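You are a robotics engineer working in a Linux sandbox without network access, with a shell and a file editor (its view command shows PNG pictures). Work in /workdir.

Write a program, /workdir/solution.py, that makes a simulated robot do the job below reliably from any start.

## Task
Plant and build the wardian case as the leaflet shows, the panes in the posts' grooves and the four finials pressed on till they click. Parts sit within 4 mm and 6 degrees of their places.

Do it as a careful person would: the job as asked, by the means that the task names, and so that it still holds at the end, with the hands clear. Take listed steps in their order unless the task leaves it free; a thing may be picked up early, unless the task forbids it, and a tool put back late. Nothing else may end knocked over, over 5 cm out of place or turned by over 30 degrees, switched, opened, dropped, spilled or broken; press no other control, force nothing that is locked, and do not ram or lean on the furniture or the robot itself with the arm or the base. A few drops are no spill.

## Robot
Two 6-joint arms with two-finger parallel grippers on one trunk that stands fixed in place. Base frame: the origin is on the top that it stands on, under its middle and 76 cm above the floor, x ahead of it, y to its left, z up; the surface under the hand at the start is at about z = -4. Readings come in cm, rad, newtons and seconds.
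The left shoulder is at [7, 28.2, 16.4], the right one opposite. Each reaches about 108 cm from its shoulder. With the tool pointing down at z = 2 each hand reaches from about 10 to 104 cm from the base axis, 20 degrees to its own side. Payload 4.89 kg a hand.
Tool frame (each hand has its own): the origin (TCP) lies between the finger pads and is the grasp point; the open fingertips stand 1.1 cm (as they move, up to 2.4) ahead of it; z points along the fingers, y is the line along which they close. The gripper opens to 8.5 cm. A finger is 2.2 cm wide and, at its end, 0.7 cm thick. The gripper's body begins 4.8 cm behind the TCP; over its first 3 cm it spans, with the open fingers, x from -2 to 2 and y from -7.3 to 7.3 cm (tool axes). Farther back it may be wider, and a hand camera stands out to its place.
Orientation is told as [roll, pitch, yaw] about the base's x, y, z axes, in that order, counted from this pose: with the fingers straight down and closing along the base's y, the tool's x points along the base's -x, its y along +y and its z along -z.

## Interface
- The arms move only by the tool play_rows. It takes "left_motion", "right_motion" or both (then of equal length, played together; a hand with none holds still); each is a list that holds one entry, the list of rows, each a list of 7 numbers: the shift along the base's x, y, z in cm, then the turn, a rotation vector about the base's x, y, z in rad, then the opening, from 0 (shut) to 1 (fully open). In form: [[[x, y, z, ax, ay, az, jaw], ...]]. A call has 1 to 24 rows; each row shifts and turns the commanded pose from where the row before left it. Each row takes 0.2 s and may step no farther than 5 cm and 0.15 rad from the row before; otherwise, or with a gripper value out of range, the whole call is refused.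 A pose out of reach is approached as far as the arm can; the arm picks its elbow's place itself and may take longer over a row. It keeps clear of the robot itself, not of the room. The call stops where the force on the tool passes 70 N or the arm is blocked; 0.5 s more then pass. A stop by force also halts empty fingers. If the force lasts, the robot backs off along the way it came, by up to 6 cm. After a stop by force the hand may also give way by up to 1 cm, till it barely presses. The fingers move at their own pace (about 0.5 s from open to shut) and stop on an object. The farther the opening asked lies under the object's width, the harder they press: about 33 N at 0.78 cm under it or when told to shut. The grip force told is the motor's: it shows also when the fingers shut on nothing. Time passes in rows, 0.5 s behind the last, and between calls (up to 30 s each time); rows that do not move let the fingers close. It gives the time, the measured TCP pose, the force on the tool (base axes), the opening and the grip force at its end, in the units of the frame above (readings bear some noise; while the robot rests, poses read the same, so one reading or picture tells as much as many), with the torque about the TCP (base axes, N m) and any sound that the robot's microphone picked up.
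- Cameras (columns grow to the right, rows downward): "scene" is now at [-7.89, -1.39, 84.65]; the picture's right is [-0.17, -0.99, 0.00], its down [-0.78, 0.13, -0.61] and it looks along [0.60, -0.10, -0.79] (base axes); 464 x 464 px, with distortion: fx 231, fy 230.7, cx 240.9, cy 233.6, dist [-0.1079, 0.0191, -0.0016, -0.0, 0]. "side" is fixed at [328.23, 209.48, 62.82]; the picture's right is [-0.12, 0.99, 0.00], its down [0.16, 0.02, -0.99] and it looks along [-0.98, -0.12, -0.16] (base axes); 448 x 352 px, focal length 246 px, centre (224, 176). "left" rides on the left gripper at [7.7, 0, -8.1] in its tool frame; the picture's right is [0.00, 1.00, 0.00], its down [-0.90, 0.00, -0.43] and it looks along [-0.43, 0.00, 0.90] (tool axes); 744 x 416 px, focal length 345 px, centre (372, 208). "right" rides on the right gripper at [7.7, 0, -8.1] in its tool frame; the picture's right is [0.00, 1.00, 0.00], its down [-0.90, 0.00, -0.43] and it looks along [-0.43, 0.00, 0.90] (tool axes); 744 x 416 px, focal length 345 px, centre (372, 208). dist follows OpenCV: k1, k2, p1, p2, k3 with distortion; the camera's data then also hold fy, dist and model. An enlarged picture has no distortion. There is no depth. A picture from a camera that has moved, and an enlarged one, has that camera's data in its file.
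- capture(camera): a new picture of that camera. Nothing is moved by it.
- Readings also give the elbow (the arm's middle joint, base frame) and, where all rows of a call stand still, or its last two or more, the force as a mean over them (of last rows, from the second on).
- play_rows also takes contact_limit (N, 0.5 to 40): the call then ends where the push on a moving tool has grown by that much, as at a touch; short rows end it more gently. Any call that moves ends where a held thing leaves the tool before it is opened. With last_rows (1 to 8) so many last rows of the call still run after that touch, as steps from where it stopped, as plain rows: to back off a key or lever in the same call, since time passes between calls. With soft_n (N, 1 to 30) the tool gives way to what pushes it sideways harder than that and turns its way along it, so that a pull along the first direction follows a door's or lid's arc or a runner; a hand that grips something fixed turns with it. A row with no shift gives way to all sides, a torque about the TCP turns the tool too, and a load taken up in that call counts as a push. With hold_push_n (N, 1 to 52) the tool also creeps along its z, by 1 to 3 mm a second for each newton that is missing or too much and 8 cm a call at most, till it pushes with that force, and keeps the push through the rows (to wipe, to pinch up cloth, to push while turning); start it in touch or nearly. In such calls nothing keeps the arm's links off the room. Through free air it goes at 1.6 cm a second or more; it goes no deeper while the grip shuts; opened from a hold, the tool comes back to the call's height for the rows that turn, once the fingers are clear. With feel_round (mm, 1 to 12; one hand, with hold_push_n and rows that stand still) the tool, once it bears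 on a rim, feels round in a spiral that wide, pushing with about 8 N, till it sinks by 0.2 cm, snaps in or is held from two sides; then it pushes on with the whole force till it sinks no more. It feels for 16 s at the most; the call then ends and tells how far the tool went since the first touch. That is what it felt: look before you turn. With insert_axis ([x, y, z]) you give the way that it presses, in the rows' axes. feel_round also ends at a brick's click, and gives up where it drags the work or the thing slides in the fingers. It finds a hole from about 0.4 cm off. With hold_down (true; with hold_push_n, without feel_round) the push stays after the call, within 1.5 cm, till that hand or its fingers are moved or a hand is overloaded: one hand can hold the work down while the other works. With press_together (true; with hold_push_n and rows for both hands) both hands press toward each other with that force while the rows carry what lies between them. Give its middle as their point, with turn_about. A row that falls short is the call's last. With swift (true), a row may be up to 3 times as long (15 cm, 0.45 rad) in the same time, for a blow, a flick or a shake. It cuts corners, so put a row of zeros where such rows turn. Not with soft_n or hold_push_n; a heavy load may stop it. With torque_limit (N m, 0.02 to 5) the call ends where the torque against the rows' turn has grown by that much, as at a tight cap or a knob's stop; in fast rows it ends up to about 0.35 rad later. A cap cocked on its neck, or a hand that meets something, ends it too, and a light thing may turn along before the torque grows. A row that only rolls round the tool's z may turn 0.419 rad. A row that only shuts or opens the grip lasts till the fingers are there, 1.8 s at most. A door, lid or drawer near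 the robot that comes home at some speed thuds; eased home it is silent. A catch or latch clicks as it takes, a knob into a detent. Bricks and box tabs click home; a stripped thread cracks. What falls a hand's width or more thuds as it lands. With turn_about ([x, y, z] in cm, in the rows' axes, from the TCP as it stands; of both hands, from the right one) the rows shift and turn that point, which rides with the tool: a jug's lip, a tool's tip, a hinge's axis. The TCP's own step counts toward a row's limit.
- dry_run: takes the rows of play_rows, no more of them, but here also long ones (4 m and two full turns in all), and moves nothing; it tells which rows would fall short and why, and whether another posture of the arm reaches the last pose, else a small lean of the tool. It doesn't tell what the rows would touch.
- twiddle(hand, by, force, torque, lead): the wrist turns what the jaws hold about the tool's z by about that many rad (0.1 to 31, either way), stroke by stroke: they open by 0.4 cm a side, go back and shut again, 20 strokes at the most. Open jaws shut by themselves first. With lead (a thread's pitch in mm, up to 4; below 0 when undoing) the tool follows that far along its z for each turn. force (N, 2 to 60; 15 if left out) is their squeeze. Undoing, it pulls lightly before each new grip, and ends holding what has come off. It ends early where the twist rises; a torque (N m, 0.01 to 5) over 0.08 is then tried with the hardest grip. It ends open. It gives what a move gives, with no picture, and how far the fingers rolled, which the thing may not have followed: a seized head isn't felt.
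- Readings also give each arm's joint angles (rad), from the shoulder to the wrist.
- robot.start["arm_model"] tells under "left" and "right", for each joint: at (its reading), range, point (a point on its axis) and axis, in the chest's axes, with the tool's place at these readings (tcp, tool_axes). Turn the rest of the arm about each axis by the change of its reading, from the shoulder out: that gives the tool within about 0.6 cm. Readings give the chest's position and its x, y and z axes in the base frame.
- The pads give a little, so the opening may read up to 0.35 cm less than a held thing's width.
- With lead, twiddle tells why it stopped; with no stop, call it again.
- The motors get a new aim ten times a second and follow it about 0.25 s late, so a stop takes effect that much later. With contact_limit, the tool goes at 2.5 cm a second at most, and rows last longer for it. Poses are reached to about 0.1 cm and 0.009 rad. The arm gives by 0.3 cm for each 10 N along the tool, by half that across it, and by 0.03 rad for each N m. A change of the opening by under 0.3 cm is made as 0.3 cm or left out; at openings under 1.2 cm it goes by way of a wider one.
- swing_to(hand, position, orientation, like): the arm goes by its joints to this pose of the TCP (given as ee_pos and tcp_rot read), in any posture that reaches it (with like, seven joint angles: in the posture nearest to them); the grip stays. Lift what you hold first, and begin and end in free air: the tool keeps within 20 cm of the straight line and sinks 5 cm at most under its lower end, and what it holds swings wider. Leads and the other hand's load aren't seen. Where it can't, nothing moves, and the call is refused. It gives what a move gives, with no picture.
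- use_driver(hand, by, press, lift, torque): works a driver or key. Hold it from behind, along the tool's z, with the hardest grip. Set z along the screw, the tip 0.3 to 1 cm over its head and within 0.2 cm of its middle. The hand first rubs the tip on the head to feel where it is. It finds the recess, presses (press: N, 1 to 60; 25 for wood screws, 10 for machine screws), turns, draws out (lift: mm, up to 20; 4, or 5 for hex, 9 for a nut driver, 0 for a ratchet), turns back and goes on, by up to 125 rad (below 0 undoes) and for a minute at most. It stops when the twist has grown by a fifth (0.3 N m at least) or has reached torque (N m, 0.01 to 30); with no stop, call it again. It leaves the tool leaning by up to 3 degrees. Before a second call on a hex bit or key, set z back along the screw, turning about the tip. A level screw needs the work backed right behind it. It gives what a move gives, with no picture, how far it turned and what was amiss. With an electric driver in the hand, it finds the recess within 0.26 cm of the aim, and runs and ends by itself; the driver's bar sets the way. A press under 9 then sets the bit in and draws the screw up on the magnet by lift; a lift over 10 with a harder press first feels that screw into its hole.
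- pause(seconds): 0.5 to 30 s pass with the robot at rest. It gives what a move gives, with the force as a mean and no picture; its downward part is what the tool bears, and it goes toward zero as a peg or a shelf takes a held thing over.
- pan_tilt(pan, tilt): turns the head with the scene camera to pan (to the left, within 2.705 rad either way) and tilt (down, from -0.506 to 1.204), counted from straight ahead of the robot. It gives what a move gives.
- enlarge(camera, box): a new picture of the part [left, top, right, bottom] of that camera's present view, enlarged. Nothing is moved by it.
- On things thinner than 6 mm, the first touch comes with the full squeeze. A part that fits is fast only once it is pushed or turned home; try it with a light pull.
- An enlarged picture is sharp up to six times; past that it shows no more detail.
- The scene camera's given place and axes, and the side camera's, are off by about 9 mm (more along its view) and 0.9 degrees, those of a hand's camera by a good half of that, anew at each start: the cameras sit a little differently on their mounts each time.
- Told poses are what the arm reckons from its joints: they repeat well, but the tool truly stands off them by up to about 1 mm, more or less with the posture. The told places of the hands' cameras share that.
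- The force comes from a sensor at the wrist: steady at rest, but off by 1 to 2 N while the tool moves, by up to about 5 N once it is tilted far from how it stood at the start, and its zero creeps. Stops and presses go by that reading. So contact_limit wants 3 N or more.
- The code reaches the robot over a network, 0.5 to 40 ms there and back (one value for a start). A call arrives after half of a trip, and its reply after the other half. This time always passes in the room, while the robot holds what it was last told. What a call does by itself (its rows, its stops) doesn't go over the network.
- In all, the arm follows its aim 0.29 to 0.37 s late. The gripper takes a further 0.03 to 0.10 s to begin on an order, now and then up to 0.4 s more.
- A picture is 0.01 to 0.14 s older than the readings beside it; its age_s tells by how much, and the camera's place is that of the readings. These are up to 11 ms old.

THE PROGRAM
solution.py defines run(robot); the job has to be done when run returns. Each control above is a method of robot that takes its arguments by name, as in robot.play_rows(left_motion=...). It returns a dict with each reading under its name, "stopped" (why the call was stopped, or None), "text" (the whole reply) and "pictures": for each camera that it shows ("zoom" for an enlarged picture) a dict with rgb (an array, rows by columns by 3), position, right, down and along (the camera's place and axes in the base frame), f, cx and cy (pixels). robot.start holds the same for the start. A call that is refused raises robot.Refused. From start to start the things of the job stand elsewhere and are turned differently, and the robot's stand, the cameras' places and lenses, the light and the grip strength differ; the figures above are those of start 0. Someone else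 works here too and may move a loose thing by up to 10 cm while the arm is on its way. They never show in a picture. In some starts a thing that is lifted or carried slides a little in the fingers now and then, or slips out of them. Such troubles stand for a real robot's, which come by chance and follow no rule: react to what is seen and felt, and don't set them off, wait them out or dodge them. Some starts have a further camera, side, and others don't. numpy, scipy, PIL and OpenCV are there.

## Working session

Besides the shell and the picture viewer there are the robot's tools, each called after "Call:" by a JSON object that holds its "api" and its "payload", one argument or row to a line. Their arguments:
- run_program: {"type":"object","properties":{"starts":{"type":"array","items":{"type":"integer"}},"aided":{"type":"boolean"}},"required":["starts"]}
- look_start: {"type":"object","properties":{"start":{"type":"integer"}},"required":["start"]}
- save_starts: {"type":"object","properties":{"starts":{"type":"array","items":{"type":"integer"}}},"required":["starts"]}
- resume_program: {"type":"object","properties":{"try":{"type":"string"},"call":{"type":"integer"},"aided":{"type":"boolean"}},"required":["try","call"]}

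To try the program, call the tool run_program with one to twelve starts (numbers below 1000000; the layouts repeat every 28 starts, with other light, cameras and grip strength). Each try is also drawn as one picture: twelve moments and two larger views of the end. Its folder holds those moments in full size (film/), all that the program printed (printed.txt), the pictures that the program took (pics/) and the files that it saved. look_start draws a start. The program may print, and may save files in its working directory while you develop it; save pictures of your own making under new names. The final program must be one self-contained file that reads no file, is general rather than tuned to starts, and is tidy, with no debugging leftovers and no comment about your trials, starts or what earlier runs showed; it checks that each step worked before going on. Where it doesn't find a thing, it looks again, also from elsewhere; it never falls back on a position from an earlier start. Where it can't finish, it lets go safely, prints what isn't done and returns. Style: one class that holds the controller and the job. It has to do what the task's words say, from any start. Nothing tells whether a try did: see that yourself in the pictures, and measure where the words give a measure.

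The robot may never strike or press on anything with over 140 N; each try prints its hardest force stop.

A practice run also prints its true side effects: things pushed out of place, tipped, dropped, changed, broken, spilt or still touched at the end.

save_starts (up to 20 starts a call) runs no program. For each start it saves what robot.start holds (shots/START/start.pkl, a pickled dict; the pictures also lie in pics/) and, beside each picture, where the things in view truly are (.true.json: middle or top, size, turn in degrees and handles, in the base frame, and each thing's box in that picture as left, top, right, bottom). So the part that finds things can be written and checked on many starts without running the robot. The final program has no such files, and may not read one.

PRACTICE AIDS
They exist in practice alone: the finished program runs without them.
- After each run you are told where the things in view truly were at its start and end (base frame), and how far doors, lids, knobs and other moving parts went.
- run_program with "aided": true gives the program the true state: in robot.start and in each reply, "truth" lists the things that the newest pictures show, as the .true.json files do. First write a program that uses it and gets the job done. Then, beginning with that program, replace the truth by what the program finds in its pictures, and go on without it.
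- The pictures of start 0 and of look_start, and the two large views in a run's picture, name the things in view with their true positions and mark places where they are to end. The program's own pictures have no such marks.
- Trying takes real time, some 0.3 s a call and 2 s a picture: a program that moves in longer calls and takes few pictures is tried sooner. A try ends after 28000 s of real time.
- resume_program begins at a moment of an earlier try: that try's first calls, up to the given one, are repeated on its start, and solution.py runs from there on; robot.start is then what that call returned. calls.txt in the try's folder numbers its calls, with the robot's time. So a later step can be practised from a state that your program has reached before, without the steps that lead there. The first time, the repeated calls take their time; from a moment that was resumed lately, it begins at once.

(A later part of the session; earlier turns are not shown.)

```bash
cd /workdir; wc src/*; cat src/build.sh; cat src/hooks.py
```

```text
  259  1793 12029 src/a_geom.py
  194  1388 10658 src/b_vis.py
    4    32   241 src/build.sh
  633  4330 35756 src/c_ctl.py
  247  1344 12488 src/d_job.py
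   64   331  4874 src/hooks.py
   12    53   685 src/x_models.py
    3     7   111 src/x_survey.py
 1416  9278 76842 total
#!/bin/bash
cd /workdir/src; cat a_geom.py b_vis.py c_ctl.py d_job.py > ../dev/main.py
if [ "$1" = final ]; then cp ../dev/main.py ../solution.py; else cat ../dev/main.py hooks.py $1 > ../solution.py; fi
python3 -m py_compile ../solution.py


# ======== dev hooks
import pickle as _pk, time as _tm, traceback as _tb
np.set_printoptions(precision=2,suppress=True,linewidth=200)
_LF=open('log.txt','w'); _S=Record(me=None,views=[],fits=[],states=[],truth=[],depth=0,t0=_tm.process_time())
def L(*a): print('%6.1f'%(_S.me.reply['time_s'] if _S.me else 0),' '*_S.depth+' '.join(map(str,a)),file=_LF,flush=True)
_S.off=np.zeros(3)
def _dump(): _pk.dump(dict(views=_S.views,fits=_S.fits,states=_S.states,kit=_S.me.kit,off=_S.off),open('log.pkl','wb'))
class _Robot:
    def __init__(s,r): s._r=r; s.start=r.start; s.Refused=r.Refused; s.n=0
    def __getattr__(s,k):
        def f(**a):
            r=getattr(s._r,k)(**a); s.n+=1
            if 'truth' in r and k=='enlarge': _S.truth=r['truth']
            if k=='play_rows':
                x={q:v for q,v in r.items() if not q.startswith(('time_s','left_','right_','chest','head ','stopped','text','pictures','truth','left joints','right joints','stops so far'))}
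                if x or r['stopped']: L('EV',s.n,str(r['stopped'])[:75],x,r['left_ee_pos'],'F',r['left_ft_force'],'w',r['left_grip_width'])
            return r
        return f
_snap=CaseBuilder.snap
def snap(self,*a,**k):
    v=_snap(self,*a,**k); v.id=len(_S.views); v.truth=_S.truth
    _S.views.append(dict({q:getattr(v,q) for q in('pose','told','f','centre','camera','balls','hand','truth')},ref=self.board_colour[v.camera].copy(),call=self.robot.n)); return v
CaseBuilder.snap=snap
_fit=fit
def _caller():
    n=[f.name for f in _tb.extract_stack() if f.name not in('g','fit','match','_caller')]
    return n[-1] if n[-1]!='verify' else ('look' if n[-2]=='put' else 'lift' if n[-3]=='pick_up' else 'held')
_NM={'red pot':'nerve','green pot':'fern','yellow pot':'pep','long pane':'long glass','short pane':'short glass'}
_H={'post':5.85,'long pane':4.2,'short pane':4.2,'frame':0.4,'roof':3.2,'finial':1.35,'red pot':3.0,'green pot':3.4,'yellow pot':3.1,'plinth':-1.2,'pin':0}
def fit(views,blockers,shape,guesses,reach,slack,frame=None):
    t=_tm.process_time(); r=_fit(views,blockers,shape,guesses,reach,slack,frame); name=[k for k,v in KINDS.items() if v is shape][0]
    c=moved(r.pose,Z*_H[name]); T=[t for v in views for t in v.truth if _NM.get(name,name) in t['name']]; e=''
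    if T: T=min(T,key=lambda t:norm(c-t['centre'])); e='err %s tyaw %s tilt %s'%(c-T['centre']-_S.off,T['yaw'],T['tilt'])
    _S.fits.append(dict(name=name,views=[v.id for v in views],blockers=[vars(b) for b in blockers],guesses=guesses,reach=reach,slack=slack,frame=frame,pose=r.pose,support=r.support,truth=T,caller=_caller()))
    ax=r.pose[:3,0 if upright(r.pose) else 2]
    if _S.fits[-1]['caller'] not in('candidate','watch','calibrate') : L('fit#%d'%(len(_S.fits)-1),_S.fits[-1]['caller'][:4]+('' if np.any(reach) else '0'),name,'sup %.2f'%r.support,[len(k.points) for k in r.lines],c,'yaw %.1f tilt %.1f'%(math.degrees(math.atan2(ax[1],ax[0])),math.degrees(math.acos(min(1,r.pose[2,2])))),e,'%.1fs'%(_tm.process_time()-t))
    return r
def _wrap(n):
    f=getattr(CaseBuilder,n)
    def g(self,*a,**k):
        L(n,'call',self.robot.n,*[getattr(x,'name',x) for x in a if isinstance(x,(str,Record)) and (isinstance(x,str) or hasattr(x,'name'))]); _S.depth+=1
        try: r=f(self,*a,**k)
        except Trouble as e:
            if not hasattr(e,'seen'):
                L('TROUBLE',n,e); e.seen=1; _S.states.append(dict(kit=self.kit,parts=[(p.name,p.pose,p.seated,p is self.held) for p in self.parts],grasp=self.grasp,opening=self.opening,reply={k:v for k,v in self.reply.items() if k.startswith(('left_','right_'))}))
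            raise
        finally: _S.depth-=1
        if n=='calibrate':
            tp=[t for v in _S.views for t in v['truth'] if 'plinth' in t['name']]; tp2=[t for v in _S.views for t in v['truth'] if 'top frame' in t['name']]
            if tp: _S.off=self.kit[:3,3]-tp[0]['centre']-1.2*Z
            elif tp2: _S.off=self.kit[:3,3]-tp2[0]['centre']-(0,15.8,.8)
        if n=='calibrate': L('kit',self.kit[:3,3],'yaw %.2f'%math.degrees(self.kit[1,0]),{k:(v[:3,3],np.degrees(cv2.Rodrigues(v[:3,:3])[0].ravel())) for k,v in self.mount_error.items()},self.board_colour)
        if n=='survey': L('parts',[(p.name,moved(p.pose,p.shape.middle).round(1).tolist()) for p in self.parts if not p.seated and p.name not in STORES],'lacking',{n:self.lacking(n) for n,_ in STEPS if self.lacking(n)})
        if n=='take': L(' tool',self.tool()[:3,3],'z',self.tool()[:3,2],'x',self.tool()[:3,0],'w',self.reply['left_grip_width'],self.reply['left_grip_force'])
        if n=='survey': _dump()
        return r
    setattr(CaseBuilder,n,g)
for _n in ('find_kit','calibrate','survey','take','put','set_aside','seat_one','click_home','back_off','make_room'): _wrap(_n)
def run(robot):
    me=_S.me=CaseBuilder(_Robot(robot))
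    try: me.run()
    finally: _dump(); L('cpu',_tm.process_time()-_S.t0)
```

```bash
cd /workdir; cat src/a_geom.py
```

```text
"""Plants and builds the wardian case as its leaflet shows.

The left arm does all the work.  The plinth is found first and serves to calibrate the hand camera
and the scene camera.  Each part is then found by its colour and outline, taken with a grasp that
is planned against everything near it, measured in the fingers, lowered by touch and checked in its
seat.  Lengths are in cm, angles in rad, and poses are 4 x 4 matrices in the base frame unless
they are said to be in the kit frame (origin at the middle of the plinth's top, y toward its plate).
"""
import contextlib
import functools
import itertools
import math
from types import SimpleNamespace as Record

import cv2
import numpy as np
from scipy.linalg import block_diag
from scipy.optimize import least_squares
from scipy.spatial.transform import Rotation

X, Y, Z = np.eye(3)
inv, norm = np.linalg.inv, np.linalg.norm


class Trouble(Exception):
    """A step did not work out."""


# ---------------------------------------------------------------- geometry

def pose(place=(0, 0, 0), turn=(0, 0, 0)):
    T = np.eye(4)
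    T[:3, :3] = cv2.Rodrigues(np.array(turn, float))[0]
    T[:3, 3] = place
    return T


def pose_along(place, z, x):
    """The pose with this z axis whose x axis lies as near to x as it can."""
    y = np.cross(z, x)
    y /= norm(y)
    T = pose(place)
    T[:3, :3] = np.c_[np.cross(y, z), y, z]
    return T


def raised(T, height):
    return pose(height * Z) @ T


def moved(T, points):
    """Points under one pose, or under each of a stack of poses."""
    shift = T[..., None, :3, 3] if T.ndim == 3 else T[:3, 3]
    return np.asarray(points) @ np.swapaxes(T[..., :3, :3], -1, -2) + shift


def nudged(T, frame, steps):
    """T after each of the steps (shift and turn), which are told in the given frame."""
    D = np.tile(np.eye(4), (len(steps), 1, 1))
    D[:, :3, :3] = Rotation.from_rotvec(steps[:, 3:]).as_matrix()
    D[:, :3, 3] = steps[:, :3]
    return frame @ D @ (inv(frame) @ T)


def step_between(A, B):
    """The shift and the turn, in base axes, that lead from A to B."""
    return np.r_[B[:3, 3] - A[:3, 3], Rotation.from_matrix(B[:3, :3] @ A[:3, :3].T).as_rotvec()]


def heading(angle):
    return np.array([math.cos(angle), math.sin(angle), 0.0])


def around(count, span=2 * math.pi):
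    return np.arange(count) * span / count


def ramp(value, low, high):
    return np.clip((value - low) / (high - low), 0, 1)


def box(x, y, z):
    """A box as its lowest and highest corner; a single number stands for that much either way."""
    return np.sort([(-v, v) if np.isscalar(v) else v for v in (x, y, z)], axis=1).T.astype(float)


def corners(bounds):
    return np.array(list(itertools.product(*bounds.T)))


def skin(bounds, spacing):
    """Points all over a box's faces."""
    lines = [np.linspace(a, b, math.ceil((b - a) / spacing) + 1) for a, b in bounds.T]
    points = np.array(list(itertools.product(*lines)))
    return points[((points == bounds[0]) | (points == bounds[1])).any(1)]


def turned(*profile):
    """The corners of a convex turned piece, from (height, radius) pairs."""
    return np.array([r * heading(a) + h * Z for h, r in profile for a in around(24)])


def bar(a, b, half):
    return moved(pose_along(a, np.subtract(b, a) / math.dist(a, b), Z),
                 corners(box(half, half, (0, math.dist(a, b)))))


def solids(placed):
    """(pose, box) pairs packed for the distance and line-of-sight tests."""
    axes, half = np.array([T[:3, :3] for T, _ in placed]), np.array([(b[1] - b[0]) / 2 for _, b in placed])
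    middle, span = np.array([moved(T, b.mean(0)) for T, b in placed]), (np.abs(axes) * half[:, None]).sum(2)
    return Record(axes=axes, middle=middle, half=half, low=middle - span, high=middle + span)


def gaps(points, boxes, rows=slice(None)):
    """The signed distance of each point (columns) from each box (rows)."""
    into = boxes.axes[rows].swapaxes(1, 2)
    beyond = np.abs(into @ points.T - into @ boxes.middle[rows, :, None]) - boxes.half[rows, :, None]
    return np.sqrt((np.maximum(beyond, 0) ** 2).sum(1)) + np.minimum(beyond.max(1), 0)


def hidden(points, eye, boxes, balls):
    """Which points a box or a ball (x, y, z, radius) hides from the eye."""
    way = eye - points
    start = (points - boxes.middle[:, None]) @ boxes.axes
    slope = way @ boxes.axes + 1e-9
    half = np.maximum(boxes.half[:, None] - 0.1, 0.02) * np.sign(slope)
    enter, leave = ((-half - start) / slope).max(2), ((half - start) / slope).min(2)
    behind_box = (enter < leave) & (leave > 0) & (leave < 1)
    offset = balls[:, None, :3] - points
    along = np.clip((offset * way).sum(2) / (way * way).sum(1), 0, 1)
    behind_ball = norm(offset - along[..., None] * way, axis=2) < balls[:, 3:]
    return behind_box.any(0) | behind_ball.any(0)


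# ---------------------------------------------------------------- the hand

def fingertip(width):
    """How far the fingertips stand ahead of the TCP at this opening."""
    return 2.4 - 5.715 + math.sqrt(5.715 ** 2 - (width / 2 - 0.6) ** 2)


@functools.lru_cache(maxsize=64)
def hand_shape(width):
    """The hand in its tool frame: boxes, and balls on them that include a safety margin."""
    tip, pad = fingertip(width), width / 2
    fingers, body = [], [box(2, 4.1, (-10.4, -4.8)), box(2.9, 2.9, (-14, -10.3)),
                         box((-5.4, -3), 2, (-12, -8.2)), box((3, 7), 1, (-12.6, -10.4)),
                         box((6.8, 9.9), 3, (-11.4, -8.2))]
    for side in (1, -1):
        fingers += [box(1.1, (side * pad, side * (pad + 0.7)), (tip - 3.8, tip)),
                    box(1.1, (side * (pad + 0.7), side * (pad + 1.4)), (tip - 3.8, tip - 0.5))]
        body += [box(1.4, (side * (pad + 0.6), side * (3.7 + 0.3 * width)), (-3.2, -1.3)),
                 box(1.6, (side * (pad + 0.6), side * (4.9 + 0.25 * width)), (-4.8, -3.2)),
                 box(1.9, (side * 4.1, side * (6.2 + 0.16 * width)), (-9.2, -4.8))]
    balls = [(*p, 0) for b in fingers for p in skin(b, 0.75)]
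    balls += [(*p, 0.5) for b in body for p in skin(b, 1.6)]
    return Record(boxes=fingers + body, balls=np.array(balls))


# ---------------------------------------------------------------- the kit

def kind(pieces, boxes, width, spins, radius=None, entry=0.0, clear=False, marks=()):
    """A kind of part, with its origin at the middle of its foot and z up when it stands.

    pieces: convex coloured pieces that make its outline; boxes: the room that it takes;
    width: between the fingers; spins: how many turns about z leave it the same (24: round);
    radius: the height of its axis when it lies; entry: how far over its seat it first meets it;
    clear: it hides nothing; marks: flat convex patches that face up.
    """
    return Record(pieces=pieces, boxes=boxes, width=width, spins=spins, radius=radius, entry=entry, clear=clear,
                  marks=marks, middle=np.vstack([p for p, _ in pieces or marks]).mean(0) * Z,
                  corners=np.vstack([corners(b) for b in boxes]))


def pot(colour, height):
    return kind([(turned((0, 1.1), (0.25, 1.26), (2.25, 1.42)), colour), (turned((2.25, 1.54), (3.25, 1.54)), colour)],
                [box(1.54, 1.54, (0, 3.3)), box(1.2, 1.2, (3.3, height))], 3.08, 24, 1.54, 1.0,
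                marks=[(turned((3.22, 1.3)), 'dark')])


def pane(half):
    edging = [box(half, 0.15, (0, 0.3)), box(half, 0.15, (8.1, 8.4)),
              box((-half, 0.3 - half), 0.15, (0, 8.4)), box((half - 0.3, half), 0.15, (0, 8.4))]
    return kind([(corners(b), 'copper') for b in edging], [box(half, 0.15, (0, 8.4))], 0.29, 2,
                entry=8.5, clear=True)


def top_frame():
    rails = [b for s in (1, -1) for b in (box(7.6, (s * 3.7, s * 5.6), (0, 0.8)),
                                          box((s * 5.7, s * 7.6), 5.6, (0, 0.8)))]
    return kind([(corners(b), 'teal') for b in rails], rails, 1.89, 2, entry=1.8)


def roof():
    teal = [bar((-2.2, 0, 4.22), (2.2, 0, 4.22), 0.1)]
    for s in (1, -1):
        teal += [corners(b) for b in (box(5, (s * 3.6, s * 4.2), (0.7, 1)), box((s * 5.6, s * 6.2), 3, (0.7, 1)),
                                      box(5.6, (s * 3.15, s * 3.58), (0, 1)), box((s * 5.15, s * 5.6), 3.58, (0, 1)))]
        teal += [bar((s * 5.45, t * 3.45, 1.1), (s * 2.2, 0, 4.22), 0.1) for t in (1, -1)]
    knob = turned((4.7, 0.5), (5.05, 0.9), (6.13, 0.9), (6.4, 0.64))
    return kind([(p, 'teal') for p in teal] + [(knob, 'brass')],
                [box(6.2, 4.2, (0, 2.2)), box(4.3, 2.3, (2.2, 4.4)), box(0.9, 0.9, (4.4, 6.4))],
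                1.8, 2, entry=3.4, clear=True)


def plinth():
    rims = ([corners(box(8.2, 6.2, 0))] + [corners(box(0.64, 0.64, 0)) + (x, y, 0) for x, y in CORNERS]
            + [turned((0, 1.42)) + (x, y, 0) for x, y in WELLS])
    return kind([], [box(8.2, 6.2, (-2.4, 0))], 0, 2, marks=[(rim, 'plain') for rim in rims])


# In the kit frame: the heights of the board and the table, the case's corners and the pots' wells.
BOARD, TABLE = -2.4, -3.6
CORNERS = [(6.6, -4.6), (6.6, 4.6), (-6.6, -4.6), (-6.6, 4.6)]
WELLS = [(3.6, 0), (0, 0), (-3.6, 0)]

KINDS = {
    'red pot': pot('red', 6.0), 'green pot': pot('green', 6.8), 'yellow pot': pot('yellow', 6.1),
    'post': kind([(corners(box(0.95, 0.95, (1.4, 9.9))), 'teal'), (corners(box(0.6, 0.6, (0, 1.4))), 'teal'),
                  (turned((9.9, 0.38), (11.5, 0.38), (11.7, 0.3)), 'brass')],
                 [box(0.95, 0.95, (1.4, 9.9)), box(0.4, 0.4, (0, 11.7))], 1.89, 4, 0.95, 1.4),
    'long pane': pane(6.0), 'short pane': pane(4.0), 'frame': top_frame(), 'roof': roof(),
    'finial': kind([(turned((0, 0.75), (1.3, 0.75), (1.6, 0.42)), 'brass'),
                    (turned((1.6, 0.42), (2.0, 0.56), (2.35, 0.42), (2.7, 0.1)), 'brass')],
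                   [box(0.75, 0.75, (0, 1.5)), box(0.5, 0.5, (1.5, 2.7))], 1.48, 24, 0.75, 0.9),
    'plinth': plinth(),
}
POTS = ('red pot', 'green pot', 'yellow pot')

# What gives a loose part away: a colour, that colour's height on it, and how far the part may be from it.
SIGNS = [('frame', 'teal', 0.4, 2.2), ('roof', 'brass', 5.7, 0.8), ('roof', 'teal', 2.0, 2.2),
         ('red pot', 'red', 1.9, 2.2), ('green pot', 'green', 1.9, 2.2), ('yellow pot', 'yellow', 1.9, 2.2),
         ('post', 'teal', 5.0, 2.2), ('finial', 'brass', 1.4, 1.0)]

# The racks that the kit comes in, and all else that is fixed to its board, in the kit frame.
STORES = {'post': [(15.9 + 6.2 * i, 5.8, BOARD) for i in range(4)],
          'long pane': [(31.8, y, BOARD) for y in (-10.5, -2.5)],
          'short pane': [(17.8, y, BOARD) for y in (-10.5, -2.5)],
          'frame': [(0, -15.8, -1.2)]}
TOPS = [box(80, 80, (-10, TABLE)), box(39, (-22, 10), (TABLE, BOARD)), box(8.2, 6.2, (BOARD, 0))]
FIXTURES = (TOPS + [box((s * 6.2, s * 9), (t * 4.2, t * 7), (BOARD, -1.2)) for s in (1, -1) for t in (1, -1)]
            + [box((x - 1.2, x + 1.2), (y - 1.2, y + 1.2), (z, -1)) for x, y, z in STORES['post']]
            + [box((x - half, x + half), (y - 0.65, y + 0.65), (z, -0.4))
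               for name, half in (('long pane', 6.6), ('short pane', 4.6)) for x, y, z in STORES[name]]
            + [box((x - 0.5, x + 0.5), (-22, -9.6), (BOARD, -1.2)) for x in (3.3, -3.3)])

# The leaflet's steps in their order, with each part's seats in the kit frame.  Seen from the
# plate, the red plant stands on the left, the green one in the middle, the yellow one on the right.
STEPS = ([(name, [pose((x, y, -1))]) for name, (x, y) in zip(POTS, WELLS)]
         + [('post', [pose((x, y, -1.4)) for x, y in CORNERS]),
            ('long pane', [pose((0, y, 0)) for y in (-4.6, 4.6)]),
            ('short pane', [pose((x, 0, 0), Z * math.pi / 2) for x in (6.6, -6.6)]),
            ('frame', [pose((0, 0, 8.5))]),
            ('finial', [pose((x, y, 9.4)) for x, y in CORNERS]),
            ('roof', [pose((0, 0, 8.6))])])

# The robot's own stand, and the room beyond the right edge of the work.
SURROUNDINGS = [box((-60, 15.2), 90, (-20, 0)), box((20, 130), (-90, -38), (-10, 70))]
```

```bash
cd /workdir; cat src/b_vis.py
```

```text
# ---------------------------------------------------------------- pictures

def log_chroma(rgb):
    """log(R/G), log(G/B) and log brightness; the first two hardly change in shadow."""
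    light = np.log(cv2.GaussianBlur(rgb.astype(np.float32), (0, 0), 1.0) + 10)
    return np.dstack([light[..., 0] - light[..., 1], light[..., 1] - light[..., 2], light.mean(2)])


# How much a pixel looks like each material, from its chroma less that of the board and from how
# much darker it is than its surroundings.  Teal paint mirrors the wood at a flat angle and pales
# in glare, so darkness and a cool tint count for it too.
COLOURS = {
    'teal': lambda a, b, dark: (0.5 * ramp(0.5 * b - a, 0.08, 0.25) * ramp(b, 0.35, 0.15)
                                + 0.5 * ramp(dark - a - 0.5 * np.minimum(b, 0), 0.2, 0.55)),
    'brass': lambda a, b, dark: ramp(b, 0.12, 0.45) * ramp(a, -0.35, -0.2),
    'copper': lambda a, b, dark: ramp(a + b, 0.15, 0.55) * ramp(a, 0.03, 0.2),
    'red': lambda a, b, dark: ramp(a - 0.5 * b, 0.1, 0.65),
    'green': lambda a, b, dark: ramp(b - a, 0.2, 0.7) * ramp(-a, 0.1, 0.3) * ramp(b, -0.1, 0.15),
    'yellow': lambda a, b, dark: ramp(b - np.maximum(a, 0), 0.1, 0.5) * ramp(a, -0.35, -0.2),
    'dark': lambda a, b, dark: ramp(dark, 0.3, 1.1) * ramp(np.hypot(a + 0.15, b + 0.25), 0.7, 0.3),
    'plain': lambda a, b, dark: 0 * a,
}

# How far, in cm, a part may appear out of place in each camera in spite of the calibration.
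DRIFT = {'left': 0.02, 'scene': 0.06}


def develop(view, board_colour):
    """Prepares a picture for matching."""
    view.maps = {}
    view.light = np.log(cv2.GaussianBlur(view.rgb.astype(np.float32), (0, 0), 0.8) + 20)
    view.chroma = log_chroma(view.rgb) - board_colour
    shade = view.chroma[..., 2]
    around_it = cv2.dilate(cv2.blur(shade, (9, 9)), np.ones((61, 61), np.uint8))
    view.dark = cv2.blur(around_it, (31, 31)) - shade


def likeness(view, colour, blur=0.0):
    """The picture as a map of one material, blurred by some pixels."""
    key = colour, round(blur)
    if key not in view.maps:
        plain = np.float32(COLOURS[colour](view.chroma[..., 0], view.chroma[..., 1], view.dark))
        view.maps[key] = cv2.GaussianBlur(plain, (0, 0), key[1]) if key[1] else plain
    return view.maps[key]


def project(view, points):
    local = (points - view.pose[:3, 3]) @ view.pose[:3, :3]
    return view.f * local[..., :2] / np.maximum(local[..., 2:], 0.5) + view.centre


def on_level(view, pixel, z):
    ray = view.pose[:3, :3] @ np.r_[(pixel - view.centre) / view.f, 1]
    return view.pose[:3, 3] + ray * (z - view.pose[2, 3]) / ray[2]


def sample(image, pixels):
    """The image's values at a 2-d array of places."""
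    return cv2.remap(image, np.float32(pixels), None, cv2.INTER_LINEAR, borderMode=cv2.BORDER_REPLICATE)


def outline(view, shape, T, blockers, spacing):
    """The part's outline where it shows: points in its own frame, inward normals and colours."""
    sight = view.pose[:3, 3] - moved(T, shape.middle)
    scale = view.f / norm(sight)
    marks = shape.marks if sight @ T[:3, 2] > 0.3 * norm(sight) else ()
    hulls, found = [], []
    for number, (points, colour) in enumerate((*shape.pieces, *marks)):
        flat = project(view, moved(T, points))
        order = cv2.convexHull(np.float32(flat), returnPoints=False)[:, 0]
        points, flat = points[order], flat[order]
        edge = np.roll(flat, -1, 0) - flat
        length = norm(edge, axis=1) + 1e-9
        inward = edge[:, ::-1] * (-1, 1) / length[:, None]
        hulls.append((inward, (inward * flat).sum(1)))
        ends = np.cumsum(length)
        at = np.arange(0.5, ends[-1] / (spacing * scale)) * spacing * scale
        i = np.minimum(np.searchsorted(ends, at), len(ends) - 1)
        share = ((ends[i] - at) / length[i])[:, None]
        found.append((share * points[i] + (1 - share) * np.roll(points, -1, 0)[i], inward[i],
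                      [colour] * len(i), [number] * len(i)))
    points, normals, colours, numbers = (np.concatenate(column) for column in zip(*found))
    placed = moved(T, points)
    pixels = project(view, placed)
    keep = (pixels > 4).all(1) & (pixels < np.subtract(view.rgb.shape[1::-1], 5)).all(1)
    keep &= ~hidden(placed, view.pose[:3, 3], blockers, view.balls)
    outside = pixels - normals * (1 + 0.08 * scale)
    for inward, offsets in hulls[:len(shape.pieces)]:
        keep &= (outside @ inward.T < offsets).any(1) | (numbers >= len(shape.pieces))
    return Record(view=view, scale=scale, points=points[keep], normals=normals[keep], colours=colours[keep])


def contrast(line, pixels, depth):
    """The evidence for the outline at these pixels: its material inside only, or at least an edge."""
    depth = max(depth * line.scale, 1.5)
    inside, outside = pixels + depth * line.normals, pixels - depth * line.normals
    edge = np.abs(sample(line.view.light, inside) - sample(line.view.light, outside)).max(2)
    result = np.minimum(edge, 0.25) * np.where(line.colours == 'plain', 3.0, 0.8)
    for colour in set(line.colours):
        mine = line.colours == colour
        field = likeness(line.view, colour, 0.5 * depth)
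        rise = sample(field, inside[:, mine]) - sample(field, outside[:, mine])
        result[:, mine] += np.maximum(rise, 0.2 * rise)
    return result


def find_edges(line, T, radius):
    """For each outline point the nearest good edge in the picture: its place and its worth."""
    reach = max(radius * line.scale, 2.5)
    steps = np.linspace(-1.2, 1.2, 31) * reach
    pixels = project(line.view, moved(T, line.points)) + steps[:, None, None] * line.normals
    sideways = line.normals[:, ::-1] * (-1, 1) * max(1.0, 0.03 * line.scale)
    gradient = norm(sum(np.exp(sample(line.view.light, pixels + k * sideways + line.normals))
                        - np.exp(sample(line.view.light, pixels + k * sideways - line.normals))
                        for k in (-1, 0, 1)), axis=2)
    worth = contrast(line, pixels, 0.07)[1:-1]
    before, here, after = gradient[:-2], gradient[1:-1], gradient[2:]
    score = (np.sqrt(here) * np.clip(worth, 0, 0.6) * ((here >= before) & (here > after))
             * np.exp(-(steps[1:-1, None] / reach) ** 2))
    best = score.argmax(0), np.arange(len(line.points))
    curve = np.minimum(before[best] - 2 * here[best] + after[best], -1e-6)
    fine = np.clip(0.5 * (before[best] - after[best]) / curve, -0.5, 0.5) * (steps[1] - steps[0])
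    line.edges = pixels[1:-1][best] + fine[:, None] * line.normals
    line.worth = ramp(worth[best], 0.08, 0.38) * (score[best] > 0)
    return line


def misses(lines, poses):
    """How far, in cm, each outline point lies from its edge under each pose."""
    return np.hstack([((project(k.view, moved(poses, k.points)) - k.edges) * k.normals).sum(2) / k.scale
                      for k in lines])


def fit(views, blockers, shape, guesses, reach, slack, frame=None):
    """The pose near one of the guesses in which the shape's outline matches the pictures best.

    reach (how far to search) and slack (how far it is likely to be off) are shifts and turns in
    the frame, by default level axes through the part's middle.  support is the matched share.
    """
    def lines_at(T, spacing):
        lines = [outline(v, shape, T, b, spacing) for v, b in zip(views, blockers)]
        return [k for k in lines if len(k.points)]

    def search(guess, axes):
        lines, chance = lines_at(guess, 0.15 + 0.05 * size), np.random.default_rng(0)
        count = int(np.clip(np.prod(1 + reach * np.repeat((1, size), 3) / 0.14), 60, 2500))
        steps = chance.uniform(-1, 1, (count, 6)) * reach
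        for depth, spread in ((0.3, 0.15), (0.2, 0.06), (0.12, 0)):
            poses = nudged(guess, axes, steps)
            score = sum(contrast(k, project(k.view, moved(poses, k.points)), depth).sum(1) for k in lines)
            score = score / (sum(len(k.points) for k in lines) + 5) - 0.01 * ((steps / slack) ** 2).sum(1)
            steps = steps[np.argsort(-score)[:10]].repeat(20, 0)
            steps += chance.normal(size=steps.shape) * reach * spread
        return score.max(), guess, axes, steps[0]

    def refine(guess, axes, step, radii):
        """Draws the outline onto the edges; each picture may also be shifted a little as a whole."""
        for radius in radii:
            T = nudged(guess, axes, step[None])[0]
            lines = [find_edges(k, T, radius) for k in lines_at(T, 0.12)]
            if not lines:
                return Record(support=0.0, pose=guess, lines=[])
            worth, shifts = np.hstack([k.worth for k in lines]), block_diag(*(k.normals.T for k in lines))
            spread = np.r_[slack, np.repeat([DRIFT[k.view.camera] for k in lines], 2)]
            state = np.r_[step, np.zeros(len(shifts))]
            for _ in range(4):
                miss = misses(lines, nudged(guess, axes, state[:6] + 1e-4 * np.eye(7, 6, -1)))
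                slope, miss = np.vstack([(miss[1:] - miss[0]) / 1e-4, shifts]), miss[0] + state[6:] @ shifts
                weighted = slope * worth / (1 + (3 * miss / radius) ** 2) / 0.12 ** 2
                state -= np.linalg.solve(weighted @ slope.T + np.diag(spread ** -2.0),
                                         weighted @ miss + state / spread ** 2)
            step = state[:6]
        support = (worth * ramp(np.abs(miss), 0.12, 0.05)).sum() / (len(worth) + 10)
        return Record(support=support - 0.004 * ((state / spread) ** 2).sum(), lines=lines,
                      pose=nudged(guess, axes, step[None])[0])

    reach, slack = np.array(reach), np.array(slack)
    size = norm(shape.corners - shape.middle, axis=1).max()
    starts = [(T, pose(moved(T, shape.middle)) if frame is None else frame) for T in guesses]
    rough = sorted((search(*start) for start in starts if reach.any()), key=lambda r: -r[0])[:4]
    fits = [refine(*starts[0], np.zeros(6), (0.15, 0.12))] + [refine(*r[1:], (0.3, 0.2, 0.12, 0.12)) for r in rough]
    return max(fits, key=lambda found: found.support)


def blobs(view, colour, explained, smallest):
    """The middles of the patches of a colour, of at least so many pixels, outside the explained hulls."""
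    mask = np.uint8(likeness(view, colour) > 0.7)
    for hull in explained:
        cv2.fillConvexPoly(mask, cv2.convexHull(np.int32(np.clip(project(view, hull), -4000, 4000))), 0)
    count, labels = cv2.connectedComponents(cv2.dilate(mask, np.ones((5, 5), np.uint8)))
    patches = [np.argwhere((labels == i) & (mask > 0))[:, ::-1] for i in range(1, count)]
    return [(p.min(0) + p.max(0)) / 2 for p in sorted(patches, key=len, reverse=True)[:6] if len(p) >= smallest]
```

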